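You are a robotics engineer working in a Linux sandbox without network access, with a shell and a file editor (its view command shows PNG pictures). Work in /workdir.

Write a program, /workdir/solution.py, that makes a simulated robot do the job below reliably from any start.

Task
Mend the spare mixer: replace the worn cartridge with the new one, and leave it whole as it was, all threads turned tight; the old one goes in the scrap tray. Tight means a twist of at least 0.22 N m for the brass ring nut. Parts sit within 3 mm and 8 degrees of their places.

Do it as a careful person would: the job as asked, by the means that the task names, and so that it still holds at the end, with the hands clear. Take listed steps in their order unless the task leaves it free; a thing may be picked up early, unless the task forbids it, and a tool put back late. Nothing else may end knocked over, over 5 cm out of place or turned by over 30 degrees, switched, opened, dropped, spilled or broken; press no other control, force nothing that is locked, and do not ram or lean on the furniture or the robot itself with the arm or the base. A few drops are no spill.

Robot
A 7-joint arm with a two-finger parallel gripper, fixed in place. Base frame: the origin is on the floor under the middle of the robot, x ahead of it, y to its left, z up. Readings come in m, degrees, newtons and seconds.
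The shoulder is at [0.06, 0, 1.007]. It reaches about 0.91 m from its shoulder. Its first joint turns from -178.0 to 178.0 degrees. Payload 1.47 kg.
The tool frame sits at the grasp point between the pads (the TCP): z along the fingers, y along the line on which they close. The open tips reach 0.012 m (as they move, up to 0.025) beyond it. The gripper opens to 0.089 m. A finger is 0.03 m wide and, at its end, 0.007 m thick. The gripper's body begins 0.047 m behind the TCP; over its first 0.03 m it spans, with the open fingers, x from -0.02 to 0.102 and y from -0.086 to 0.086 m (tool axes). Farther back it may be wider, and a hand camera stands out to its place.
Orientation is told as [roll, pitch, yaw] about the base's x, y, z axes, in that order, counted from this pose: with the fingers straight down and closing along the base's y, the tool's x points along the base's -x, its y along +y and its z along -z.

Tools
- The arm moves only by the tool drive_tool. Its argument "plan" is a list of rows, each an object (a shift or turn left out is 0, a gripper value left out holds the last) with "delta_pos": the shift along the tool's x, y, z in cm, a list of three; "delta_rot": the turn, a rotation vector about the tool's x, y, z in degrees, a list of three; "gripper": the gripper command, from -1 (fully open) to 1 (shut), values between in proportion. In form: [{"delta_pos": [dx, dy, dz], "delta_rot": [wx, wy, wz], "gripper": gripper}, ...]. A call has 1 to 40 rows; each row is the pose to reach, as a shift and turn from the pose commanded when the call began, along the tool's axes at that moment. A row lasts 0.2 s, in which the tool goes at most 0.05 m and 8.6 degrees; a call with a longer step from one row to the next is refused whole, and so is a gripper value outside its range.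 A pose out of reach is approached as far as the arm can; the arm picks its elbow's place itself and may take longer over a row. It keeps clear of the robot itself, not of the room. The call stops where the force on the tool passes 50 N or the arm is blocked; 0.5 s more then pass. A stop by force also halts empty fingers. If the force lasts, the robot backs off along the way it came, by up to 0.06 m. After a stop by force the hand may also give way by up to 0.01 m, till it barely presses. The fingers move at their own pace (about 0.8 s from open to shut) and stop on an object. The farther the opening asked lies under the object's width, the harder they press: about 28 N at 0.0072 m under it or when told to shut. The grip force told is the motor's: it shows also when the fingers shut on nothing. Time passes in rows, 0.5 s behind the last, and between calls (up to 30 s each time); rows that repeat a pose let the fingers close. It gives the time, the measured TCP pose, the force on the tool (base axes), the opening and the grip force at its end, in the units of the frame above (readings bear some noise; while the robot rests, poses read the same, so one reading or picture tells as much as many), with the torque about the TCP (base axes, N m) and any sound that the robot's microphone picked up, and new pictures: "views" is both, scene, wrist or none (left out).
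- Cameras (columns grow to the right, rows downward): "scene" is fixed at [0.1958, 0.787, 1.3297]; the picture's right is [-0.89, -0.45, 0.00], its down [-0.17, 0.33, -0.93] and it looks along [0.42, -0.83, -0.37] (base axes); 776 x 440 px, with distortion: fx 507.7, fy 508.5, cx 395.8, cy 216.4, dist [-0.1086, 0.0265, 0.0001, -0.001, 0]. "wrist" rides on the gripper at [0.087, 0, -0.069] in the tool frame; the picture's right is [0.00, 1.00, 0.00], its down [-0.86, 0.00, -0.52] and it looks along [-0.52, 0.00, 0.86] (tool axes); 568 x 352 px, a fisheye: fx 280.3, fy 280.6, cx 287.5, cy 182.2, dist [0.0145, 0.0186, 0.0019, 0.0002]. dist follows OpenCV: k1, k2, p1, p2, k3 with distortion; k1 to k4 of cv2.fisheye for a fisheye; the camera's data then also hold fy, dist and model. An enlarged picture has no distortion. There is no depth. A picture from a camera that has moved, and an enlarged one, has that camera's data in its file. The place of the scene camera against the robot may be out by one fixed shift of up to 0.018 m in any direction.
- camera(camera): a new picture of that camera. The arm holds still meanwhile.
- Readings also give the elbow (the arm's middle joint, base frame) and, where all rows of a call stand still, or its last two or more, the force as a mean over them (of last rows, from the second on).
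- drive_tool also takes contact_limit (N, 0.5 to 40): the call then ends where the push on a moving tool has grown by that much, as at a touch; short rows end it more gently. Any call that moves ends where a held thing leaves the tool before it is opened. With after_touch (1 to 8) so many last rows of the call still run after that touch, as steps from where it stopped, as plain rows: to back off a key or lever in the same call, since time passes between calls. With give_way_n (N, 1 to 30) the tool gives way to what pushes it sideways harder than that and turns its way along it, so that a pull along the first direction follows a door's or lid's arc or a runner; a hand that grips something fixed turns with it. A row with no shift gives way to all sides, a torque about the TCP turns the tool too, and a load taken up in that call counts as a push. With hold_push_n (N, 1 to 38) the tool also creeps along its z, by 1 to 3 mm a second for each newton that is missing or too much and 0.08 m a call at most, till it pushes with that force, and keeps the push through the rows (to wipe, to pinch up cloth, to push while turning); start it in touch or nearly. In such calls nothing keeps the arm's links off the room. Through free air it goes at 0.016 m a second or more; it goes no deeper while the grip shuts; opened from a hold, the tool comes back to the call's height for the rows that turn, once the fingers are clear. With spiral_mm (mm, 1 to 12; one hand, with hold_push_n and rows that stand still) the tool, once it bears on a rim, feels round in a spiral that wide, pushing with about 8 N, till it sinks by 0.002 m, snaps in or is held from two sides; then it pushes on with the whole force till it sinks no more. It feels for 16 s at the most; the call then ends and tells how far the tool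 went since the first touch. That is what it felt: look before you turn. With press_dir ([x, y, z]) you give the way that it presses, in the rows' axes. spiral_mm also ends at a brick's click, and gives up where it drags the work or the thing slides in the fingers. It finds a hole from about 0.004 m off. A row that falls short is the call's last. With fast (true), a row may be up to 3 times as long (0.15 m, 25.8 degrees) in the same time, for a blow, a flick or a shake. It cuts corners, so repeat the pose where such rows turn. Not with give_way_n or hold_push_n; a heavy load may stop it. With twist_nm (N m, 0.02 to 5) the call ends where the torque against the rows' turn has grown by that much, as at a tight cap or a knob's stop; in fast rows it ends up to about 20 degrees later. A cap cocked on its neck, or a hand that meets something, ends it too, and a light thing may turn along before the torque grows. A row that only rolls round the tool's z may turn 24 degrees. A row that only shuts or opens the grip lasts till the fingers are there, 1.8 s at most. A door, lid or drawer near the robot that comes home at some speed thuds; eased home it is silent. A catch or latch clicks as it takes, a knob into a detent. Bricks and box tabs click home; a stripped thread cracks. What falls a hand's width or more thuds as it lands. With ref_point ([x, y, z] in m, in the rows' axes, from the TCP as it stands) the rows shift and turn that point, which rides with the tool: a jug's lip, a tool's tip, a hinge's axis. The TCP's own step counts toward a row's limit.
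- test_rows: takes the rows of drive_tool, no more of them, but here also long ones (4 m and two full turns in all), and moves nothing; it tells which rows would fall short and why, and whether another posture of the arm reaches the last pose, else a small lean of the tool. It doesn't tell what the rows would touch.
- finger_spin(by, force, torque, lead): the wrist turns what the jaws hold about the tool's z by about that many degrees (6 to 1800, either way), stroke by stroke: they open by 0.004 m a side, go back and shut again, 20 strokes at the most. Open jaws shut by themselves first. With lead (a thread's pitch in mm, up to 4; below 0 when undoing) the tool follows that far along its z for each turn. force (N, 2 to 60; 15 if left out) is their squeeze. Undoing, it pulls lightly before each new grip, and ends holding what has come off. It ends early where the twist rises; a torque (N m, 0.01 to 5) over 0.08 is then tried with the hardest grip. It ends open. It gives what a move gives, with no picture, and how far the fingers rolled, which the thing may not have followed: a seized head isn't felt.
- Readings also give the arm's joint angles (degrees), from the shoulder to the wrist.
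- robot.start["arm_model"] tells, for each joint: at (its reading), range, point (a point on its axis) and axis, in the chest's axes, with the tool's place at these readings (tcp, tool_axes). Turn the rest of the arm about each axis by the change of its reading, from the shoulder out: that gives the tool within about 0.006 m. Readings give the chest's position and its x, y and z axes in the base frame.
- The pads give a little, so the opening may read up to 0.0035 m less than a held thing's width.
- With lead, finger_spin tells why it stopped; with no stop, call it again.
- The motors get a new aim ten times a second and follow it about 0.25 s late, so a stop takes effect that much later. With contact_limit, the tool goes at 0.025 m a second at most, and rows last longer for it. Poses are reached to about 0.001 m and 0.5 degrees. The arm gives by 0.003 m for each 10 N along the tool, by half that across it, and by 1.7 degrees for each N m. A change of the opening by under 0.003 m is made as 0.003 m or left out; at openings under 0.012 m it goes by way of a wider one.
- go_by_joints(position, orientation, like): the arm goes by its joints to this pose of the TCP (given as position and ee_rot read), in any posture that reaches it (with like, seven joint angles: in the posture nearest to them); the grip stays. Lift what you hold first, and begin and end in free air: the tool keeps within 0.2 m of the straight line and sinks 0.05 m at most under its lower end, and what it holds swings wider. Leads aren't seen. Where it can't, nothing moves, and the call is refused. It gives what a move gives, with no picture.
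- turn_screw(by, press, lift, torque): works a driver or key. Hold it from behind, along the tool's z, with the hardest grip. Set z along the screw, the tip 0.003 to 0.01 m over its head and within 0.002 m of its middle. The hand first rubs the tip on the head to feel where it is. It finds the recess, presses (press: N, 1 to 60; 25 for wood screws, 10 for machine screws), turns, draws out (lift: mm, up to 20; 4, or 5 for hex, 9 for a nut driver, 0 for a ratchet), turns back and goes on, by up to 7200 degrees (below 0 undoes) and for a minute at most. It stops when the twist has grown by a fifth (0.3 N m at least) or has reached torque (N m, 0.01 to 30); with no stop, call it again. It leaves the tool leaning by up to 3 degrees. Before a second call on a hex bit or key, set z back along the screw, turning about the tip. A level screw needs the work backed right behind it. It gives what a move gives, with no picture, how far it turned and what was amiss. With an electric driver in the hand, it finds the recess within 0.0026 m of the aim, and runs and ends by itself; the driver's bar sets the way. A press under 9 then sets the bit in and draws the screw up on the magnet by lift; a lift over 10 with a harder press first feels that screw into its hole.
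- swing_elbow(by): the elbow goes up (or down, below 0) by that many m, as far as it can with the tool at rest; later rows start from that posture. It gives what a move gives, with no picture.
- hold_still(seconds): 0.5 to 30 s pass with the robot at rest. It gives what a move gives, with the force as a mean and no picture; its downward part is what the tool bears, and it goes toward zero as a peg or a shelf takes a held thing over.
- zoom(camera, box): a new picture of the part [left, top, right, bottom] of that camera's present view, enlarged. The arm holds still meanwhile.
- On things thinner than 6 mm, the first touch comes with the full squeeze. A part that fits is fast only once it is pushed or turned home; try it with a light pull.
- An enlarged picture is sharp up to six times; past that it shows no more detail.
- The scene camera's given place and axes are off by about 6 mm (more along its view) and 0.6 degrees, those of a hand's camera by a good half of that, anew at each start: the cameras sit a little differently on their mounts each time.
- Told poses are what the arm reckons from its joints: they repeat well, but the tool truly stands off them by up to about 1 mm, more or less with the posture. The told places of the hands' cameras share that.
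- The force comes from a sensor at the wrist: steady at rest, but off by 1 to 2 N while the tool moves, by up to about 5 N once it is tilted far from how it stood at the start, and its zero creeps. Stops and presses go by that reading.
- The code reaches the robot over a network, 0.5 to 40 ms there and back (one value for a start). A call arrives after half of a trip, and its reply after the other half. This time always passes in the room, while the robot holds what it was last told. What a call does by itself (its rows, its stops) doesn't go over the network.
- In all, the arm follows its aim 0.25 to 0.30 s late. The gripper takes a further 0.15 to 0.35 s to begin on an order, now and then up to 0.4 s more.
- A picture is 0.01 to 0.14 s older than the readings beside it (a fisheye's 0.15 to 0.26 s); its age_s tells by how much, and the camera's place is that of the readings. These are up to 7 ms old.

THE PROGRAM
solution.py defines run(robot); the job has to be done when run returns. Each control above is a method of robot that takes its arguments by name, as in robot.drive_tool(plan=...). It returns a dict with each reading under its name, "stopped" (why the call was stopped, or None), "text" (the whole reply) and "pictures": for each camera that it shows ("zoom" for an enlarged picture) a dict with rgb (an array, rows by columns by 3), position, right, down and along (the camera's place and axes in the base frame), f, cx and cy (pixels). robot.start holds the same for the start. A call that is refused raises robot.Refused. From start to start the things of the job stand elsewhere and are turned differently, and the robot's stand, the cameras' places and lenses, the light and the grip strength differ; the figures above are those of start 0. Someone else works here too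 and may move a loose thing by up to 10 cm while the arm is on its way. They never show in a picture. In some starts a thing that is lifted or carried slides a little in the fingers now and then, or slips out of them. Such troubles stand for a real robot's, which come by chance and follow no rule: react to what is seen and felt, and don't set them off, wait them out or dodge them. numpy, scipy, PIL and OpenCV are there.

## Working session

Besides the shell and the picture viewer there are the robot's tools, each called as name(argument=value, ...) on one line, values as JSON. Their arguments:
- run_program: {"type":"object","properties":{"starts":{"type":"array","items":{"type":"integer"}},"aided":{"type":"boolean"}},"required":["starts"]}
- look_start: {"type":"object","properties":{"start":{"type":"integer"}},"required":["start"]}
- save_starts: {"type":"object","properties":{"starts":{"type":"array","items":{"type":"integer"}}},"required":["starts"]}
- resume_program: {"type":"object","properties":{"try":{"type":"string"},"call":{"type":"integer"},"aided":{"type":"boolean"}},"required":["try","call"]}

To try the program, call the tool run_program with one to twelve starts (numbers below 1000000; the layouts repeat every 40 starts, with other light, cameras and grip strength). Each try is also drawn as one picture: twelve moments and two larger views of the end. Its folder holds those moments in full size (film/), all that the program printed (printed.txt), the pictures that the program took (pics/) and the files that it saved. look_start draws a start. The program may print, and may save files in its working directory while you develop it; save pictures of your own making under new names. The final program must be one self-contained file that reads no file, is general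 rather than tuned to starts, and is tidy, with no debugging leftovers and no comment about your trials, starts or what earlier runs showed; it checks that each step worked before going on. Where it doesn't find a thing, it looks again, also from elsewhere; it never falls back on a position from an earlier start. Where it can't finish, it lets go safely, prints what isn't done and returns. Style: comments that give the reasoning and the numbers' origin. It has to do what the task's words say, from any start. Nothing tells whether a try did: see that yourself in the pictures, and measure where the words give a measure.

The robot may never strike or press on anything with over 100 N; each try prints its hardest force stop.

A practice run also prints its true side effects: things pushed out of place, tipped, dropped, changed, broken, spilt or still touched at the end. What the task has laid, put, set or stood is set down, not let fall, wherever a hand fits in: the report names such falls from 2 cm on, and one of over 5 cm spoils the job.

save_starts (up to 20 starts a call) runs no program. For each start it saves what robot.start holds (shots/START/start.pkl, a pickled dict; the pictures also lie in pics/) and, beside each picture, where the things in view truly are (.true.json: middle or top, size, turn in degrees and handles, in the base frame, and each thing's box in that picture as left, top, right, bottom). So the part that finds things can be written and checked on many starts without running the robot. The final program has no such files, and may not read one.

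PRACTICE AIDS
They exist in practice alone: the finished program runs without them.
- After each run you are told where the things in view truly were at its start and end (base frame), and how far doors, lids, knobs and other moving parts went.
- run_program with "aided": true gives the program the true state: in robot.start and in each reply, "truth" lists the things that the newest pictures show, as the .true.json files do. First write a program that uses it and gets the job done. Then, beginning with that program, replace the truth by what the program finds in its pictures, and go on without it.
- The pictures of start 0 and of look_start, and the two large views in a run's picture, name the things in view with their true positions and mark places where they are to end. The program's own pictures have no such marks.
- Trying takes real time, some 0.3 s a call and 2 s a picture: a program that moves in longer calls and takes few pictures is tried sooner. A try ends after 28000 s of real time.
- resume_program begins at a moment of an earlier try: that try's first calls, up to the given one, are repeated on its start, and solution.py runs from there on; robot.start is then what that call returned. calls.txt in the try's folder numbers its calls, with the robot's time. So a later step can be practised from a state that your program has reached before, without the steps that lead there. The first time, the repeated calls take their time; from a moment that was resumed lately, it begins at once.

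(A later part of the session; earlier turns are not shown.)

run_program(starts=[179,180,181,182,183,184,185,186,187,188,189,190])

```text
start 179: the program ran to its end; ended at 945 s after 501 calls; force stops 0; side effects: none; picture: runs/061_start179/film.png
truly, at the start (base frame, m): spare mixer middle [0.553, -0.073, 0.928], turned -78.0 degrees; new cartridge middle [0.614, 0.165, 0.897], turned -6.0 degrees; chrome dome middle [0.542, -0.02, 0.994], turned -78.0 degrees; mixer lever middle [0.549, -0.053, 1.032], turned -78.0 degrees; mixer scrap top [0.59, 0.25, 0.869], turned -90.0 degrees; dishwasher program dial middle [0.418, -0.39, 0.747], turned to 0.0 degrees (shut 0.0, open 240.0)
truly, at the end (base frame, m): spare mixer middle [0.553, -0.073, 0.928], turned -78.0 degrees; chrome dome middle [0.542, -0.02, 0.994], turned -78.0 degrees; mixer lever middle [0.549, -0.053, 1.032], turned -79.0 degrees; worn cartridge middle [0.591, 0.248, 0.901], turned 0.0 degrees; mixer scrap top [0.59, 0.25, 0.869], turned -90.0 degrees; scrap tray middle [0.59, 0.25, 0.876], turned -90.0 degrees; milk pan lid middle [0.77, 0.277, 0.957], turned -90.0 degrees; milk pan middle [0.77, 0.21, 0.904], turned -90.0 degrees
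truly, parts that move: dishwasher program dial turns from 0 (shut) to 240 (open) degrees: 0 at the start, 0 to 0 on the way, 0 at the end; kettle switch turns from 0 (shut) to 14 (open) degrees: 0 at the start, 0 to 0 on the way, 0 at the end; kitchen scale tare button slides from 0 (shut) to 2 (open) mm: -0 at the start, -0 to -0 on the way, -0 at the end
putting on the new cartridge: it left the fingers
putting on the lever: it left the fingers
putting on the lever: it left the fingers
Done.

start 180: the program ran to its end; ended at 617 s after 370 calls; force stops 0; side effects: none; picture: runs/061_start180/film.png
truly, at the start (base frame, m): spare mixer middle [0.688, -0.166, 0.928], turned -74.0 degrees; new cartridge middle [0.707, 0.006, 0.897], turned -51.0 degrees; chrome dome middle [0.673, -0.114, 0.994], turned -74.0 degrees; mixer lever middle [0.682, -0.146, 1.032], turned -74.0 degrees; mixer scrap top [0.553, 0.149, 0.869], turned 105.0 degrees
truly, at the end (base frame, m): spare mixer middle [0.688, -0.166, 0.928], turned -74.0 degrees; chrome dome middle [0.673, -0.114, 0.994], turned -74.0 degrees; mixer lever middle [0.682, -0.146, 1.032], turned -75.0 degrees; worn cartridge middle [0.551, 0.148, 0.901], turned -80.0 degrees; mixer scrap top [0.553, 0.149, 0.869], turned 105.0 degrees; scrap tray middle [0.553, 0.149, 0.876], turned 105.0 degrees
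truly, parts that move: kettle switch turns from 0 (shut) to 14 (open) degrees: 0 at the start, 0 to 0 on the way, 0 at the end; kettle lid turns from 0 (shut) to 82 (open) degrees: -0 at the start, -0 to -0 on the way, -0 at the end; kitchen scale tare button slides from 0 (shut) to 2 (open) mm: -0 at the start, -0 to -0 on the way, -0 at the end; store cupboard door turns from 0 (shut) to 100 (open) degrees: 0 at the start, 0 to 0 on the way, 0 at the end
Done.

start 181: the program ran to its end; ended at 669 s after 398 calls; force stops 0; side effects: none; picture: runs/061_start181/film.png
truly, at the start (base frame, m): spare mixer middle [0.624, -0.029, 0.928], turned -112.0 degrees; new cartridge middle [0.737, 0.175, 0.897], turned 157.0 degrees; chrome dome middle [0.644, 0.021, 0.994], turned -112.0 degrees; mixer lever middle [0.632, -0.01, 1.032], turned -112.0 degrees; mixer scrap top [0.646, 0.257, 0.869], turned -179.0 degrees
truly, at the end (base frame, m): spare mixer middle [0.624, -0.029, 0.928], turned -112.0 degrees; chrome dome middle [0.644, 0.021, 0.994], turned -112.0 degrees; mixer lever middle [0.632, -0.01, 1.032], turned -112.0 degrees; worn cartridge middle [0.645, 0.256, 0.901], turned -60.0 degrees; mixer scrap top [0.646, 0.257, 0.869], turned -179.0 degrees; scrap tray middle [0.646, 0.257, 0.876], turned -179.0 degrees
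truly, parts that move: kettle switch turns from 0 (shut) to 14 (open) degrees: 0 at the start, 0 to 0 on the way, 0 at the end; kitchen scale tare button slides from 0 (shut) to 2 (open) mm: -0 at the start, -0 to -0 on the way, -0 at the end; kettle lid turns from 0 (shut) to 82 (open) degrees: -0 at the start, -0 to -0 on the way, -0 at the end
putting on the ring nut: the ring nut does not stand where it did
Done.

start 182: the program ran to its end; ended at 599 s after 353 calls; force stops 0; side effects: none; picture: runs/061_start182/film.png
truly, at the start (base frame, m): spare mixer middle [0.621, -0.035, 0.928], turned -74.0 degrees; new cartridge middle [0.629, 0.22, 0.897], turned -149.0 degrees; chrome dome middle [0.606, 0.017, 0.994], turned -74.0 degrees; mixer lever middle [0.615, -0.015, 1.032], turned -74.0 degrees; mixer scrap top [0.479, 0.2, 0.869], turned -168.0 degrees
truly, at the end (base frame, m): spare mixer middle [0.621, -0.035, 0.928], turned -74.0 degrees; chrome dome middle [0.606, 0.018, 0.994], turned -74.0 degrees; mixer lever middle [0.615, -0.015, 1.032], turned -75.0 degrees; worn cartridge middle [0.477, 0.2, 0.901], turned -60.0 degrees; mixer scrap top [0.479, 0.2, 0.869], turned -168.0 degrees; scrap tray middle [0.479, 0.2, 0.876], turned -168.0 degrees; milk pan lid middle [0.77, 0.326, 0.957], turned -90.0 degrees; water bottle cap middle [0.78, -0.09, 1.075], turned -90.0 degrees
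truly, parts that move: kettle switch turns from 0 (shut) to 14 (open) degrees: 0 at the start, 0 to 0 on the way, 0 at the end; kitchen scale tare button slides from 0 (shut) to 2 (open) mm: -0 at the start, -0 to -0 on the way, -0 at the end; kettle lid turns from 0 (shut) to 82 (open) degrees: -0 at the start, -0 to -0 on the way, -0 at the end
Done.

start 183: the program ran to its end; ended at 615 s after 353 calls; force stops 0; side effects: none; picture: runs/061_start183/film.png
truly, at the start (base frame, m): spare mixer middle [0.547, -0.031, 0.928], turned -80.0 degrees; new cartridge middle [0.494, 0.141, 0.897], turned -57.0 degrees; chrome dome middle [0.537, 0.022, 0.994], turned -80.0 degrees; mixer lever middle [0.543, -0.011, 1.032], turned -80.0 degrees; mixer scrap top [0.585, 0.159, 0.869], turned -172.0 degrees
truly, at the end (base frame, m): spare mixer middle [0.547, -0.031, 0.928], turned -80.0 degrees; chrome dome middle [0.537, 0.022, 0.994], turned -80.0 degrees; mixer lever middle [0.543, -0.011, 1.032], turned -80.0 degrees; worn cartridge middle [0.585, 0.157, 0.901], turned -20.0 degrees; mixer scrap top [0.585, 0.159, 0.869], turned -172.0 degrees; scrap tray middle [0.585, 0.159, 0.876], turned -172.0 degrees; milk pan lid middle [0.77, 0.226, 0.957], turned -90.0 degrees; milk pan middle [0.77, 0.16, 0.904], turned -90.0 degrees
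truly, parts that move: kettle switch turns from 0 (shut) to 14 (open) degrees: 0 at the start, 0 to 0 on the way, 0 at the end; kettle lid turns from 0 (shut) to 82 (open) degrees: -0 at the start, -0 to -0 on the way, -0 at the end; kitchen scale tare button slides from 0 (shut) to 2 (open) mm: -0 at the start, -0 to -0 on the way, -0 at the end
Done.

start 184: the program ran to its end; ended at 597 s after 352 calls; force stops 0; side effects: none; picture: runs/061_start184/film.png
truly, at the start (base frame, m): spare mixer middle [0.61, -0.081, 0.928], turned -74.0 degrees; new cartridge middle [0.593, 0.088, 0.897], turned -55.0 degrees; chrome dome middle [0.595, -0.029, 0.994], turned -74.0 degrees; mixer lever middle [0.604, -0.061, 1.032], turned -74.0 degrees; mixer scrap top [0.604, 0.282, 0.869], turned 136.0 degrees
truly, at the end (base frame, m): spare mixer middle [0.61, -0.081, 0.928], turned -74.0 degrees; chrome dome middle [0.595, -0.029, 0.994], turned -74.0 degrees; mixer lever middle [0.604, -0.061, 1.032], turned -75.0 degrees; worn cartridge middle [0.604, 0.282, 0.901], turned -60.0 degrees; mixer scrap top [0.604, 0.282, 0.869], turned 136.0 degrees; scrap tray middle [0.604, 0.282, 0.876], turned 136.0 degrees
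truly, parts that move: kettle switch turns from 0 (shut) to 14 (open) degrees: 0 at the start, 0 to 0 on the way, 0 at the end; store cupboard door turns from 0 (shut) to 100 (open) degrees: 0 at the start, 0 to 0 on the way, 0 at the end; kitchen scale tare button slides from 0 (shut) to 2 (open) mm: -0 at the start, -0 to -0 on the way, -0 at the end
Done.

start 185: the program ran to its end; ended at 1030 s after 553 calls; force stops 0; side effects: none; picture: runs/061_start185/film.png
truly, at the start (base frame, m): spare mixer middle [0.527, -0.087, 0.928], turned -110.0 degrees; new cartridge middle [0.567, 0.151, 0.897], turned -137.0 degrees; chrome dome middle [0.546, -0.037, 0.994], turned -110.0 degrees; mixer lever middle [0.534, -0.068, 1.032], turned -110.0 degrees; mixer scrap top [0.471, 0.204, 0.869], turned -4.0 degrees
truly, at the end (base frame, m): spare mixer middle [0.527, -0.087, 0.928], turned -110.0 degrees; chrome dome middle [0.546, -0.036, 0.994], turned -106.0 degrees; mixer lever middle [0.534, -0.068, 1.032], turned -110.0 degrees; worn cartridge middle [0.47, 0.203, 0.901], turned -60.0 degrees; mixer scrap top [0.471, 0.204, 0.869], turned -4.0 degrees; scrap tray middle [0.471, 0.204, 0.876], turned -4.0 degrees; milk pan lid middle [0.77, 0.227, 0.957], turned -90.0 degrees; milk pan middle [0.77, 0.16, 0.904], turned -90.0 degrees
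truly, parts that move: kettle switch turns from 0 (shut) to 14 (open) degrees: 0 at the start, 0 to 0 on the way, 0 at the end; kitchen scale tare button slides from 0 (shut) to 2 (open) mm: -0 at the start, -0 to -0 on the way, -0 at the end
putting on the lever: it left the fingers
putting on the lever: it left the fingers
putting on the lever: it left the fingers
Done.

start 186: the program ran to its end; ended at 623 s after 370 calls; force stops 0; side effects: none; picture: runs/061_start186/film.png
truly, at the start (base frame, m): spare mixer middle [0.594, -0.151, 0.928], turned -124.0 degrees; new cartridge middle [0.508, 0.179, 0.897], turned -62.0 degrees; chrome dome middle [0.624, -0.106, 0.994], turned -124.0 degrees; mixer lever middle [0.605, -0.134, 1.032], turned -124.0 degrees; mixer scrap top [0.633, 0.1, 0.869], turned 126.0 degrees
truly, at the end (base frame, m): spare mixer middle [0.594, -0.151, 0.928], turned -124.0 degrees; chrome dome middle [0.624, -0.106, 0.994], turned -125.0 degrees; mixer lever middle [0.605, -0.133, 1.032], turned -125.0 degrees; worn cartridge middle [0.631, 0.102, 0.901], turned -119.0 degrees; mixer scrap top [0.633, 0.1, 0.869], turned 126.0 degrees; scrap tray middle [0.633, 0.1, 0.876], turned 126.0 degrees; milk pan lid middle [0.82, 0.177, 0.957], turned -90.0 degrees
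truly, parts that move: kettle switch turns from 0 (shut) to 14 (open) degrees: 0 at the start, 0 to 0 on the way, 0 at the end; kettle lid turns from 0 (shut) to 82 (open) degrees: -0 at the start, -0 to -0 on the way, -0 at the end; kitchen scale tare button slides from 0 (shut) to 2 (open) mm: -0 at the start, -0 to -0 on the way, -0 at the end; dishwasher power button slides from 0 (shut) to 2 (open) mm: -0 at the start, -0 to -0 on the way, -0 at the end; dishwasher program dial turns from 0 (shut) to 240 (open) degrees: 0 at the start, 0 to 0 on the way, 0 at the end; store cupboard door turns from 0 (shut) to 100 (open) degrees: 0 at the start, 0 to 0 on the way, 0 at the end
Done.

start 187: the program ran to its end; ended at 724 s after 392 calls; force stops 0; side effects: none; picture: runs/061_start187/film.png
truly, at the start (base frame, m): spare mixer middle [0.548, 0.317, 0.928], turned -29.0 degrees; new cartridge middle [0.37, 0.407, 0.897], turned -104.0 degrees; chrome dome middle [0.501, 0.344, 0.994], turned -29.0 degrees; mixer lever middle [0.53, 0.328, 1.032], turned -29.0 degrees; mixer scrap top [0.412, 0.504, 0.869], turned -9.0 degrees
truly, at the end (base frame, m): spare mixer middle [0.548, 0.318, 0.928], turned -29.0 degrees; chrome dome middle [0.501, 0.344, 0.994], turned -29.0 degrees; mixer lever middle [0.53, 0.328, 1.032], turned -29.0 degrees; worn cartridge middle [0.41, 0.503, 0.901], turned -80.0 degrees; mixer scrap top [0.412, 0.504, 0.869], turned -9.0 degrees; scrap tray middle [0.412, 0.504, 0.876], turned -9.0 degrees; milk pan lid middle [0.49, 0.669, 0.957], turned -45.0 degrees
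truly, parts that move: kettle switch turns from 0 (shut) to 14 (open) degrees: 0 at the start, 0 to 0 on the way, 0 at the end; kettle lid turns from 0 (shut) to 82 (open) degrees: -0 at the start, -0 to -0 on the way, -0 at the end
putting on the lever: the fingers shut to 0 mm, not on 42 mm
putting on the lever: the lever does not stand where it did
Done.

start 188: the program ran to its end; ended at 702 s after 398 calls; force stops 0; side effects: none; picture: runs/061_start188/film.png
truly, at the start (base frame, m): spare mixer middle [0.578, -0.041, 0.928], turned -87.0 degrees; new cartridge middle [0.661, 0.154, 0.897], turned 160.0 degrees; chrome dome middle [0.575, 0.013, 0.994], turned -87.0 degrees; mixer lever middle [0.577, -0.02, 1.032], turned -87.0 degrees; mixer scrap top [0.524, 0.201, 0.869], turned 124.0 degrees; scrap tray middle [0.524, 0.201, 0.876], turned 124.0 degrees
truly, at the end (base frame, m): spare mixer middle [0.578, -0.041, 0.928], turned -87.0 degrees; chrome dome middle [0.575, 0.013, 0.994], turned -154.0 degrees; mixer lever middle [0.577, -0.02, 1.032], turned -87.0 degrees; worn cartridge middle [0.523, 0.2, 0.901], turned -60.0 degrees; mixer scrap top [0.524, 0.201, 0.869], turned 124.0 degrees; scrap tray middle [0.524, 0.201, 0.876], turned 124.0 degrees
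truly, parts that move: kettle switch turns from 0 (shut) to 14 (open) degrees: 0 at the start, 0 to 0 on the way, 0 at the end
putting on the dome: the dome does not stand where it did
Done.

start 189: the program ran to its end; ended at 725 s after 412 calls; force stops 0; side effects: none; picture: runs/061_start189/film.png
truly, at the start (base frame, m): spare mixer middle [0.626, -0.052, 0.928], turned -76.0 degrees; new cartridge middle [0.509, 0.206, 0.897], turned -76.0 degrees; chrome dome middle [0.612, 0.001, 0.994], turned -76.0 degrees; mixer lever middle [0.62, -0.032, 1.032], turned -76.0 degrees; mixer scrap top [0.598, 0.237, 0.869], turned 25.0 degrees; scrap tray middle [0.598, 0.237, 0.876], turned 25.0 degrees
truly, at the end (base frame, m): spare mixer middle [0.625, -0.052, 0.928], turned -76.0 degrees; chrome dome middle [0.612, 0.001, 0.994], turned -76.0 degrees; mixer lever middle [0.62, -0.032, 1.032], turned -76.0 degrees; worn cartridge middle [0.597, 0.238, 0.901], turned -20.0 degrees; mixer scrap top [0.598, 0.237, 0.869], turned 25.0 degrees; scrap tray middle [0.598, 0.237, 0.876], turned 25.0 degrees; milk pan lid middle [0.77, 0.327, 0.957], turned -90.0 degrees; water bottle cap middle [0.78, -0.09, 1.075], turned -90.0 degrees
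truly, parts that move: kettle switch turns from 0 (shut) to 14 (open) degrees: 0 at the start, 0 to 0 on the way, 0 at the end; kitchen scale tare button slides from 0 (shut) to 2 (open) mm: -0 at the start, -0 to -0 on the way, -0 at the end; kettle lid turns from 0 (shut) to 82 (open) degrees: -0 at the start, -0 to -0 on the way, -0 at the end; store cupboard door turns from 0 (shut) to 100 (open) degrees: 0 at the start, 0 to 0 on the way, 0 at the end; dishwasher door turns from 0 (shut) to 88 (open) degrees: -0 at the start, -0 to -0 on the way, -0 at the end
putting on the ring nut: the ring nut does not stand where it did
Done.

start 190: the program ran to its end; ended at 595 s after 360 calls; force stops 0; side effects: none; picture: runs/061_start190/film.png
truly, at the start (base frame, m): spare mixer middle [0.514, -0.163, 0.928], turned -73.0 degrees; new cartridge middle [0.439, 0.076, 0.897], turned 38.0 degrees; chrome dome middle [0.498, -0.112, 0.994], turned -73.0 degrees; mixer lever middle [0.508, -0.144, 1.032], turned -73.0 degrees; mixer scrap top [0.561, 0.071, 0.869], turned -129.0 degrees; water bottle cap middle [0.73, -0.24, 1.075], turned -90.0 degrees; water bottle middle [0.73, -0.24, 0.971], turned -90.0 degrees
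truly, at the end (base frame, m): spare mixer middle [0.514, -0.163, 0.928], turned -73.0 degrees; chrome dome middle [0.498, -0.112, 0.994], turned -74.0 degrees; mixer lever middle [0.508, -0.144, 1.032], turned -73.0 degrees; worn cartridge middle [0.561, 0.072, 0.901], turned -120.0 degrees; mixer scrap top [0.561, 0.071, 0.869], turned -129.0 degrees; scrap tray middle [0.561, 0.071, 0.876], turned -129.0 degrees; milk pan lid middle [0.72, 0.176, 0.957], turned -90.0 degrees; milk pan middle [0.72, 0.11, 0.904], turned -90.0 degrees; water bottle cap middle [0.73, -0.24, 1.075], turned -90.0 degrees; kettle switch middle [0.828, 0.032, 0.903], turned to 0.0 degrees (shut 0.0, open 14.0); kettle lid middle [0.926, 0.084, 1.08], turned to -0.0 degrees (shut 0.0, open 82.0)
truly, parts that move: kettle lid turns from 0 (shut) to 82 (open) degrees: -0 at the start, -0 to -0 on the way, -0 at the end; kettle switch turns from 0 (shut) to 14 (open) degrees: 0 at the start, 0 to 0 on the way, 0 at the end; kitchen scale tare button slides from 0 (shut) to 2 (open) mm: -0 at the start, -0 to -0 on the way, -0 at the end
Done.
```

View /workdir/runs/061_start185/film.png

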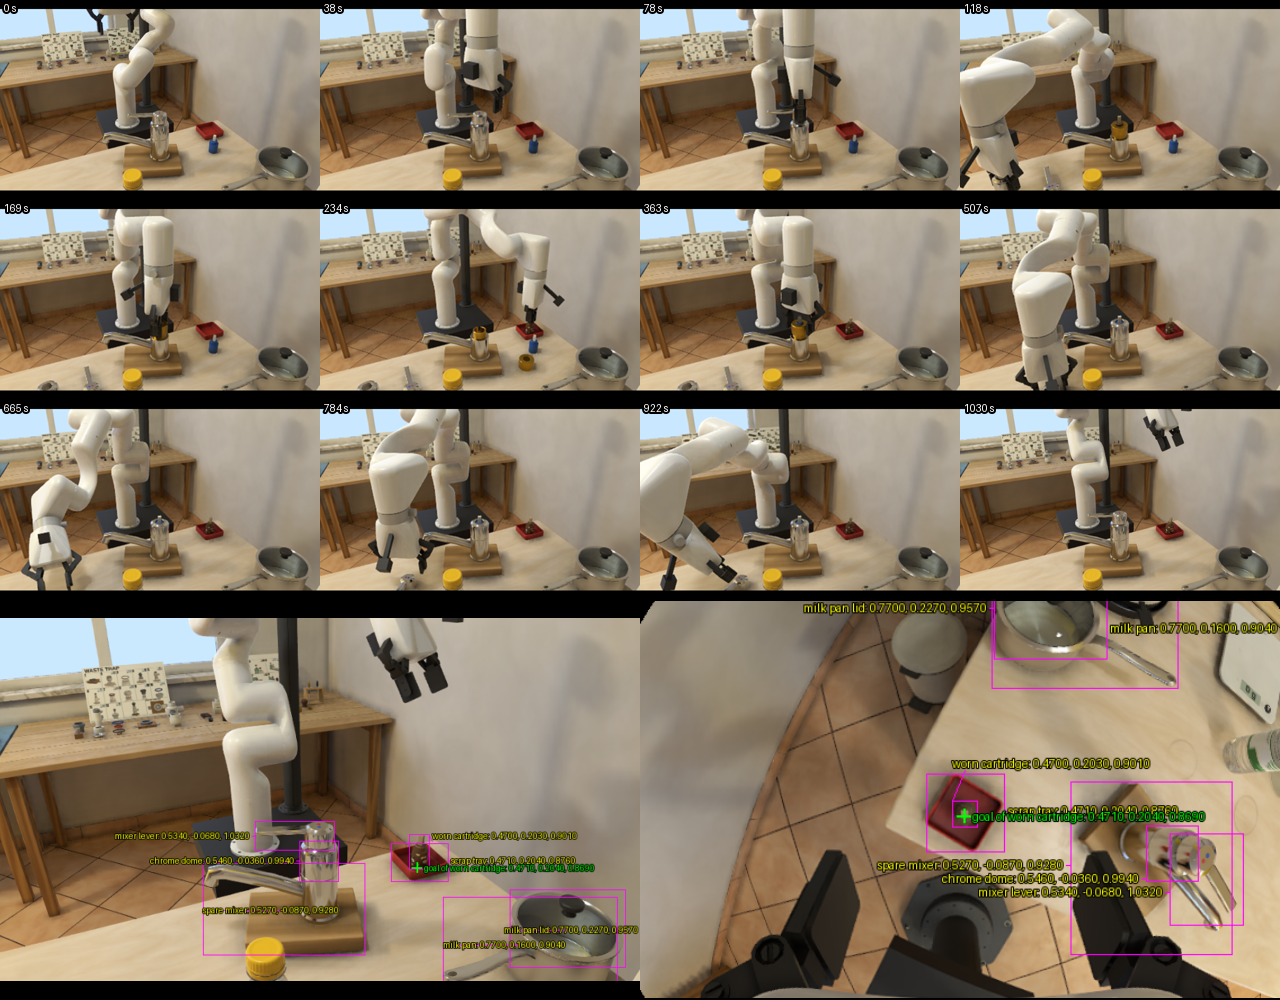

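```bash
cd /workdir; ls runs/061_start185 runs/061_start185/film; cat runs/061_start185/printed.txt; tail -5 runs/061_start185/calls.txt | cut -c1-300
```

```text
runs/061_start185:
calls.txt
film
film.png
pics
printed.txt
solution.py

runs/061_start185/film:
00_0s.png
01_38s.png
02_78s.png
03_118s.png
04_169s.png
05_234s.png
06_363s.png
07_507s.png
08_665s.png
09_784s.png
10_922s.png
11_1030s.png
putting on the lever: it left the fingers
putting on the lever: it left the fingers
putting on the lever: it left the fingers
Done.
549 1020.8 s drive_tool
550 1022.0 s hold_still
551 1022.0 s zoom
552 1026.4 s drive_tool
553 1029.7 s go_by_joints
```

run_program(starts=[191,192,193,194,195,196,197,198,199,200,201,202])

```text
start 191: the program ran to its end; ended at 598 s after 352 calls; force stops 0; side effects: none; picture: runs/062_start191/film.png
truly, at the start (base frame, m): spare mixer middle [0.562, -0.194, 0.928], turned -129.0 degrees; new cartridge middle [0.488, 0.007, 0.897], turned 49.0 degrees; chrome dome middle [0.596, -0.152, 0.994], turned -129.0 degrees; mixer lever middle [0.575, -0.178, 1.032], turned -129.0 degrees; mixer scrap top [0.595, 0.023, 0.869], turned -49.0 degrees
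truly, at the end (base frame, m): spare mixer middle [0.562, -0.194, 0.928], turned -128.0 degrees; chrome dome middle [0.596, -0.151, 0.994], turned -121.0 degrees; mixer lever middle [0.575, -0.178, 1.032], turned -129.0 degrees; worn cartridge middle [0.593, 0.025, 0.901], turned -120.0 degrees; mixer scrap top [0.595, 0.023, 0.869], turned -49.0 degrees; scrap tray middle [0.595, 0.023, 0.876], turned -49.0 degrees; milk pan lid middle [0.77, 0.126, 0.957], turned -90.0 degrees; milk pan middle [0.77, 0.06, 0.904], turned -90.0 degrees; water bottle cap middle [0.78, -0.29, 1.075], turned -90.0 degrees
truly, parts that move: kettle switch turns from 0 (shut) to 14 (open) degrees: 0 at the start, 0 to 0 on the way, 0 at the end; kettle lid turns from 0 (shut) to 82 (open) degrees: -0 at the start, -0 to -0 on the way, -0 at the end; kitchen scale tare button slides from 0 (shut) to 2 (open) mm: -0 at the start, -0 to -0 on the way, -0 at the end; dishwasher program dial turns from 0 (shut) to 240 (open) degrees: 0 at the start, 0 to 0 on the way, 0 at the end
Done.

start 192: the program ran to its end; ended at 585 s after 345 calls; force stops 0; side effects: none; picture: runs/062_start192/film.png
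truly, at the start (base frame, m): spare mixer middle [0.549, 0.051, 0.928], turned -85.0 degrees; new cartridge middle [0.709, 0.08, 0.897], turned -101.0 degrees; chrome dome middle [0.545, 0.105, 0.994], turned -85.0 degrees; mixer lever middle [0.548, 0.071, 1.032], turned -85.0 degrees; mixer scrap top [0.627, 0.273, 0.869], turned -104.0 degrees
truly, at the end (base frame, m): spare mixer middle [0.549, 0.051, 0.928], turned -85.0 degrees; chrome dome middle [0.545, 0.105, 0.994], turned -85.0 degrees; mixer lever middle [0.548, 0.072, 1.032], turned -85.0 degrees; worn cartridge middle [0.626, 0.272, 0.901], turned -40.0 degrees; mixer scrap top [0.627, 0.273, 0.869], turned -104.0 degrees; scrap tray middle [0.627, 0.273, 0.876], turned -104.0 degrees
truly, parts that move: kettle switch turns from 0 (shut) to 14 (open) degrees: 0 at the start, 0 to 0 on the way, 0 at the end; kitchen scale tare button slides from 0 (shut) to 2 (open) mm: -0 at the start, -0 to -0 on the way, -0 at the end; kettle lid turns from 0 (shut) to 82 (open) degrees: -0 at the start, -0 to -0 on the way, -0 at the end
Done.

start 193: the program ran to its end; ended at 582 s after 349 calls; force stops 0; side effects: none; picture: runs/062_start193/film.png
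truly, at the start (base frame, m): spare mixer middle [0.692, -0.125, 0.928], turned -87.0 degrees; new cartridge middle [0.489, 0.081, 0.897], turned -4.0 degrees; chrome dome middle [0.689, -0.071, 0.994], turned -87.0 degrees; mixer lever middle [0.691, -0.104, 1.032], turned -87.0 degrees; mixer scrap top [0.598, 0.222, 0.869], turned 25.0 degrees
truly, at the end (base frame, m): spare mixer middle [0.692, -0.125, 0.928], turned -87.0 degrees; chrome dome middle [0.689, -0.071, 0.994], turned -87.0 degrees; mixer lever middle [0.691, -0.104, 1.032], turned -87.0 degrees; worn cartridge middle [0.597, 0.221, 0.901], turned -60.0 degrees; mixer scrap top [0.598, 0.222, 0.869], turned 25.0 degrees; scrap tray middle [0.598, 0.222, 0.876], turned 25.0 degrees; milk pan lid middle [0.82, 0.226, 0.957], turned -90.0 degrees
truly, parts that move: kettle switch turns from 0 (shut) to 14 (open) degrees: 0 at the start, 0 to 0 on the way, 0 at the end; kettle lid turns from 0 (shut) to 82 (open) degrees: -0 at the start, -0 to -0 on the way, -0 at the end; kitchen scale tare button slides from 0 (shut) to 2 (open) mm: -0 at the start, -0 to -0 on the way, -0 at the end; store cupboard door turns from 0 (shut) to 100 (open) degrees: 0 at the start, 0 to 0 on the way, 0 at the end
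Done.

start 194: the program ran to its end; ended at 662 s after 401 calls; force stops 0; side effects: none; picture: runs/062_start194/film.png
truly, at the start (base frame, m): spare mixer middle [0.612, -0.164, 0.928], turned -103.0 degrees; new cartridge middle [0.514, 0.111, 0.897], turned -77.0 degrees; chrome dome middle [0.624, -0.111, 0.994], turned -103.0 degrees; mixer lever middle [0.617, -0.144, 1.032], turned -103.0 degrees; mixer scrap top [0.661, 0.066, 0.869], turned 61.0 degrees
truly, at the end (base frame, m): spare mixer middle [0.612, -0.164, 0.928], turned -103.0 degrees; chrome dome middle [0.624, -0.111, 0.994], turned -104.0 degrees; mixer lever middle [0.617, -0.144, 1.032], turned -103.0 degrees; worn cartridge middle [0.66, 0.067, 0.901], turned -140.0 degrees; mixer scrap top [0.661, 0.066, 0.869], turned 61.0 degrees; scrap tray middle [0.661, 0.066, 0.876], turned 61.0 degrees; milk pan lid middle [0.82, 0.176, 0.957], turned -90.0 degrees
truly, parts that move: kettle switch turns from 0 (shut) to 14 (open) degrees: 0 at the start, 0 to 0 on the way, 0 at the end; kettle lid turns from 0 (shut) to 82 (open) degrees: -0 at the start, -0 to -0 on the way, -0 at the end; kitchen scale tare button slides from 0 (shut) to 2 (open) mm: -0 at the start, -0 to -0 on the way, -0 at the end; store cupboard door turns from 0 (shut) to 100 (open) degrees: 0 at the start, 0 to 0 on the way, 0 at the end
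putting on the new cartridge: it left the fingers
Done.

start 195: the program ran to its end; ended at 588 s after 339 calls; force stops 0; side effects: none; picture: runs/062_start195/film.png
truly, at the start (base frame, m): spare mixer middle [0.666, -0.151, 0.928], turned -101.0 degrees; new cartridge middle [0.589, 0.206, 0.897], turned -150.0 degrees; chrome dome middle [0.677, -0.098, 0.994], turned -101.0 degrees; mixer lever middle [0.67, -0.131, 1.032], turned -101.0 degrees; mixer scrap top [0.688, 0.099, 0.869], turned -109.0 degrees
truly, at the end (base frame, m): spare mixer middle [0.666, -0.151, 0.928], turned -101.0 degrees; chrome dome middle [0.677, -0.098, 0.994], turned -92.0 degrees; mixer lever middle [0.67, -0.131, 1.032], turned -101.0 degrees; worn cartridge middle [0.687, 0.099, 0.901], turned -121.0 degrees; mixer scrap top [0.688, 0.099, 0.869], turned -109.0 degrees; scrap tray middle [0.688, 0.099, 0.876], turned -109.0 degrees
truly, parts that move: kettle switch turns from 0 (shut) to 14 (open) degrees: 0 at the start, 0 to 0 on the way, 0 at the end; kettle lid turns from 0 (shut) to 82 (open) degrees: -0 at the start, -0 to -0 on the way, -0 at the end; kitchen scale tare button slides from 0 (shut) to 2 (open) mm: -0 at the start, -0 to -0 on the way, -0 at the end
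Done.

start 196: the program ran to its end; ended at 741 s after 429 calls; force stops 0; side effects: none; picture: runs/062_start196/film.png
truly, at the start (base frame, m): spare mixer middle [0.635, 0.012, 0.928], turned -77.0 degrees; new cartridge middle [0.512, 0.054, 0.897], turned -177.0 degrees; chrome dome middle [0.623, 0.065, 0.994], turned -77.0 degrees; mixer lever middle [0.631, 0.032, 1.032], turned -77.0 degrees; mixer scrap top [0.64, 0.25, 0.869], turned -90.0 degrees; scrap tray middle [0.64, 0.25, 0.876], turned -90.0 degrees
truly, at the end (base frame, m): spare mixer middle [0.635, 0.012, 0.928], turned -77.0 degrees; chrome dome middle [0.623, 0.065, 0.994], turned -78.0 degrees; mixer lever middle [0.631, 0.032, 1.032], turned -77.0 degrees; worn cartridge middle [0.641, 0.248, 0.901], turned -20.0 degrees; mixer scrap top [0.64, 0.25, 0.869], turned -90.0 degrees; scrap tray middle [0.64, 0.25, 0.876], turned -90.0 degrees
truly, parts that move: kettle switch turns from 0 (shut) to 14 (open) degrees: 0 at the start, 0 to 0 on the way, 0 at the end; kettle lid turns from 0 (shut) to 82 (open) degrees: -0 at the start, -0 to -0 on the way, -0 at the end; kitchen scale tare button slides from 0 (shut) to 2 (open) mm: -0 at the start, -0 to -0 on the way, -0 at the end
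putting on the lever: it left the fingers
Done.

start 197: the program ran to its end; ended at 736 s after 412 calls; force stops 0; side effects: none; picture: runs/062_start197/film.png
truly, at the start (base frame, m): spare mixer middle [0.591, -0.071, 0.928], turned -90.0 degrees; new cartridge middle [0.578, 0.149, 0.897], turned -171.0 degrees; chrome dome middle [0.591, -0.017, 0.994], turned -90.0 degrees; mixer lever middle [0.591, -0.051, 1.032], turned -90.0 degrees; mixer scrap top [0.509, 0.271, 0.869], turned 60.0 degrees; scrap tray middle [0.509, 0.271, 0.876], turned 60.0 degrees
truly, at the end (base frame, m): spare mixer middle [0.591, -0.071, 0.928], turned -90.0 degrees; chrome dome middle [0.591, -0.017, 0.994], turned -90.0 degrees; mixer lever middle [0.591, -0.051, 1.032], turned -90.0 degrees; worn cartridge middle [0.507, 0.27, 0.901], turned -60.0 degrees; mixer scrap top [0.509, 0.271, 0.869], turned 60.0 degrees; scrap tray middle [0.509, 0.271, 0.876], turned 60.0 degrees
truly, parts that move: kettle switch turns from 0 (shut) to 14 (open) degrees: 0 at the start, 0 to 0 on the way, 0 at the end; kitchen scale tare button slides from 0 (shut) to 2 (open) mm: -0 at the start, -0 to -0 on the way, -0 at the end; kettle lid turns from 0 (shut) to 82 (open) degrees: -0 at the start, -0 to -0 on the way, -0 at the end
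taking off the ring nut: it left the fingers
putting on the lever: the lever does not stand where it did
Done.

start 198: the program ran to its end; ended at 598 s after 353 calls; force stops 0; side effects: none; picture: runs/062_start198/film.png
truly, at the start (base frame, m): spare mixer middle [0.62, -0.038, 0.928], turned -89.0 degrees; new cartridge middle [0.529, 0.141, 0.897], turned 175.0 degrees; chrome dome middle [0.618, 0.016, 0.994], turned -89.0 degrees; mixer lever middle [0.619, -0.018, 1.032], turned -89.0 degrees; mixer scrap top [0.628, 0.176, 0.869], turned 162.0 degrees; scrap tray middle [0.628, 0.176, 0.876], turned 162.0 degrees
truly, at the end (base frame, m): spare mixer middle [0.619, -0.038, 0.928], turned -89.0 degrees; chrome dome middle [0.618, 0.016, 0.994], turned -89.0 degrees; mixer lever middle [0.619, -0.018, 1.032], turned -89.0 degrees; worn cartridge middle [0.626, 0.176, 0.901], turned -100.0 degrees; mixer scrap top [0.628, 0.176, 0.869], turned 162.0 degrees; scrap tray middle [0.628, 0.176, 0.876], turned 162.0 degrees; milk pan lid middle [0.82, 0.276, 0.957], turned -90.0 degrees
truly, parts that move: kettle switch turns from 0 (shut) to 14 (open) degrees: 0 at the start, 0 to 0 on the way, 0 at the end; kettle lid turns from 0 (shut) to 82 (open) degrees: -0 at the start, -0 to -0 on the way, -0 at the end; kitchen scale tare button slides from 0 (shut) to 2 (open) mm: -0 at the start, -0 to -0 on the way, -0 at the end; store cupboard door turns from 0 (shut) to 100 (open) degrees: 0 at the start, 0 to 0 on the way, 0 at the end
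Done.

start 199: the program ran to its end; ended at 626 s after 368 calls; force stops 0; side effects: none; picture: runs/062_start199/film.png
truly, at the start (base frame, m): spare mixer middle [0.643, 0.008, 0.928], turned -103.0 degrees; new cartridge middle [0.594, 0.23, 0.897], turned 63.0 degrees; chrome dome middle [0.655, 0.06, 0.994], turned -103.0 degrees; mixer lever middle [0.647, 0.028, 1.032], turned -103.0 degrees; mixer scrap top [0.692, 0.207, 0.869], turned 112.0 degrees
truly, at the end (base frame, m): spare mixer middle [0.643, 0.008, 0.928], turned -103.0 degrees; chrome dome middle [0.655, 0.06, 0.994], turned -103.0 degrees; mixer lever middle [0.648, 0.028, 1.032], turned -103.0 degrees; worn cartridge middle [0.691, 0.207, 0.901], turned -20.0 degrees; mixer scrap top [0.692, 0.207, 0.869], turned 112.0 degrees; scrap tray middle [0.692, 0.207, 0.876], turned 112.0 degrees
truly, parts that move: kettle switch turns from 0 (shut) to 14 (open) degrees: 0 at the start, 0 to 0 on the way, 0 at the end; kettle lid turns from 0 (shut) to 82 (open) degrees: -0 at the start, -0 to -0 on the way, -0 at the end; kitchen scale tare button slides from 0 (shut) to 2 (open) mm: -0 at the start, -0 to -0 on the way, -0 at the end
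taking off the ring nut: it left the fingers
Done.

start 200: the program ran to its end; ended at 566 s after 353 calls; force stops 0; side effects: none; picture: runs/062_start200/film.png
truly, at the start (base frame, m): spare mixer middle [0.628, 0.064, 0.928], turned -145.0 degrees; new cartridge middle [0.543, 0.258, 0.897], turned 66.0 degrees; chrome dome middle [0.672, 0.095, 0.994], turned -145.0 degrees; mixer lever middle [0.644, 0.076, 1.032], turned -145.0 degrees; mixer scrap top [0.639, 0.318, 0.869], turned -32.0 degrees
truly, at the end (base frame, m): spare mixer middle [0.628, 0.064, 0.928], turned -145.0 degrees; chrome dome middle [0.672, 0.095, 0.994], turned -145.0 degrees; mixer lever middle [0.645, 0.076, 1.032], turned -145.0 degrees; worn cartridge middle [0.637, 0.318, 0.901], turned -160.0 degrees; mixer scrap top [0.639, 0.318, 0.869], turned -32.0 degrees; scrap tray middle [0.639, 0.318, 0.876], turned -32.0 degrees
truly, parts that move: kettle switch turns from 0 (shut) to 14 (open) degrees: 0 at the start, 0 to 0 on the way, 0 at the end; kettle lid turns from 0 (shut) to 82 (open) degrees: -0 at the start, -0 to -0 on the way, -0 at the end; kitchen scale tare button slides from 0 (shut) to 2 (open) mm: -0 at the start, -0 to -0 on the way, -0 at the end
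Done.

start 201: the program ran to its end; ended at 619 s after 357 calls; force stops 0; side effects: none; picture: runs/062_start201/film.png
truly, at the start (base frame, m): spare mixer middle [0.69, 0.007, 0.928], turned -77.0 degrees; new cartridge middle [0.555, 0.206, 0.897], turned -58.0 degrees; chrome dome middle [0.677, 0.06, 0.994], turned -77.0 degrees; mixer lever middle [0.685, 0.027, 1.032], turned -77.0 degrees; mixer scrap top [0.69, 0.3, 0.869], turned -90.0 degrees
truly, at the end (base frame, m): spare mixer middle [0.69, 0.007, 0.928], turned -77.0 degrees; chrome dome middle [0.677, 0.06, 0.994], turned -76.0 degrees; mixer lever middle [0.685, 0.027, 1.032], turned -77.0 degrees; worn cartridge middle [0.692, 0.299, 0.901], turned -1.0 degrees; mixer scrap top [0.69, 0.3, 0.869], turned -90.0 degrees; scrap tray middle [0.69, 0.3, 0.876], turned -90.0 degrees
truly, parts that move: kettle switch turns from 0 (shut) to 14 (open) degrees: 0 at the start, 0 to 0 on the way, 0 at the end; kettle lid turns from 0 (shut) to 82 (open) degrees: -0 at the start, -0 to -0 on the way, -0 at the end; kitchen scale tare button slides from 0 (shut) to 2 (open) mm: -0 at the start, -0 to -0 on the way, -0 at the end; store cupboard door turns from 0 (shut) to 100 (open) degrees: 0 at the start, 0 to 0 on the way, 0 at the end
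Done.

start 202: the program ran to its end; ended at 724 s after 408 calls; force stops 0; side effects: none; picture: runs/062_start202/film.png
truly, at the start (base frame, m): spare mixer middle [0.574, -0.037, 0.928], turned -85.0 degrees; new cartridge middle [0.677, 0.15, 0.897], turned -176.0 degrees; chrome dome middle [0.569, 0.017, 0.994], turned -85.0 degrees; mixer lever middle [0.572, -0.017, 1.032], turned -85.0 degrees; mixer scrap top [0.64, 0.25, 0.869], turned -90.0 degrees
truly, at the end (base frame, m): spare mixer middle [0.574, -0.037, 0.928], turned -85.0 degrees; chrome dome middle [0.569, 0.017, 0.994], turned -86.0 degrees; mixer lever middle [0.572, -0.017, 1.032], turned -85.0 degrees; worn cartridge middle [0.639, 0.251, 0.901], turned -160.0 degrees; mixer scrap top [0.64, 0.25, 0.869], turned -90.0 degrees; scrap tray middle [0.64, 0.25, 0.876], turned -90.0 degrees
truly, parts that move: kettle switch turns from 0 (shut) to 14 (open) degrees: 0 at the start, 0 to 0 on the way, 0 at the end; kettle lid turns from 0 (shut) to 82 (open) degrees: -0 at the start, -0 to -0 on the way, -0 at the end
putting on the lever: it left the fingers
Done.
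```

```bash
cd /workdir; ls runs/062_start195/pics | wc -l; ls runs/062_start195/pics | grep -i zoom | grep png | tr '\n' ' '; cat tmp/grid.py
```

```text
106
016_zoom.png 022_zoom.png 028_zoom.png 034_zoom.png 043_zoom.png 067_zoom.png 089_zoom.png 137_zoom.png 153_zoom.png 162_zoom.png 175_zoom.png 178_zoom.png 187_zoom.png 199_zoom.png 211_zoom.png 214_zoom.png 226_zoom.png 274_zoom.png 286_zoom.png 289_zoom.png 298_zoom.png 319_zoom.png 330_zoom.png 334_zoom.png 344_zoom.png 364_zoom.png 368_zoom.png 371_zoom.png 375_zoom.png 378_zoom.png 381_zoom.png import sys, cv2, numpy as np
out=sys.argv[1]; cols=int(sys.argv[2]); w=int(sys.argv[3]); fs=sys.argv[4:]
ims=[]
for f in fs:
    im=cv2.imread(f); h=int(im.shape[0]*w/im.shape[1]); im=cv2.resize(im,(w,h),interpolation=cv2.INTER_AREA if w<im.shape[1] else cv2.INTER_CUBIC)
    p=f.split('/'); cv2.putText(im,(p[-3] if len(p)>2 else '')+' '+p[-1][:-4],(3,14),0,0.5,(0,0,255),1); ims.append(im)
rows=[]
for i in range(0,len(ims),cols):
    r=ims[i:i+cols]; H=max(x.shape[0] for x in r)
    r=[np.pad(x,((0,H-x.shape[0]),(0,0),(0,0))) for x in r]
    while len(r)<cols: r.append(r[0]*0)
    rows.append(np.hstack(r))
cv2.imwrite(out,np.vstack(rows))
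```

```bash
cd /workdir; d=runs/062_start195/pics; python tmp/grid.py tmp/g.png 4 320 $d/016_zoom.png $d/022_zoom.png $d/028_zoom.png $d/034_zoom.png $d/067_zoom.png $d/274_zoom.png $d/286_zoom.png $d/289_zoom.png $d/298_zoom.png $d/330_zoom.png $d/344_zoom.png $d/364_zoom.png
```

```text
(no output)
```

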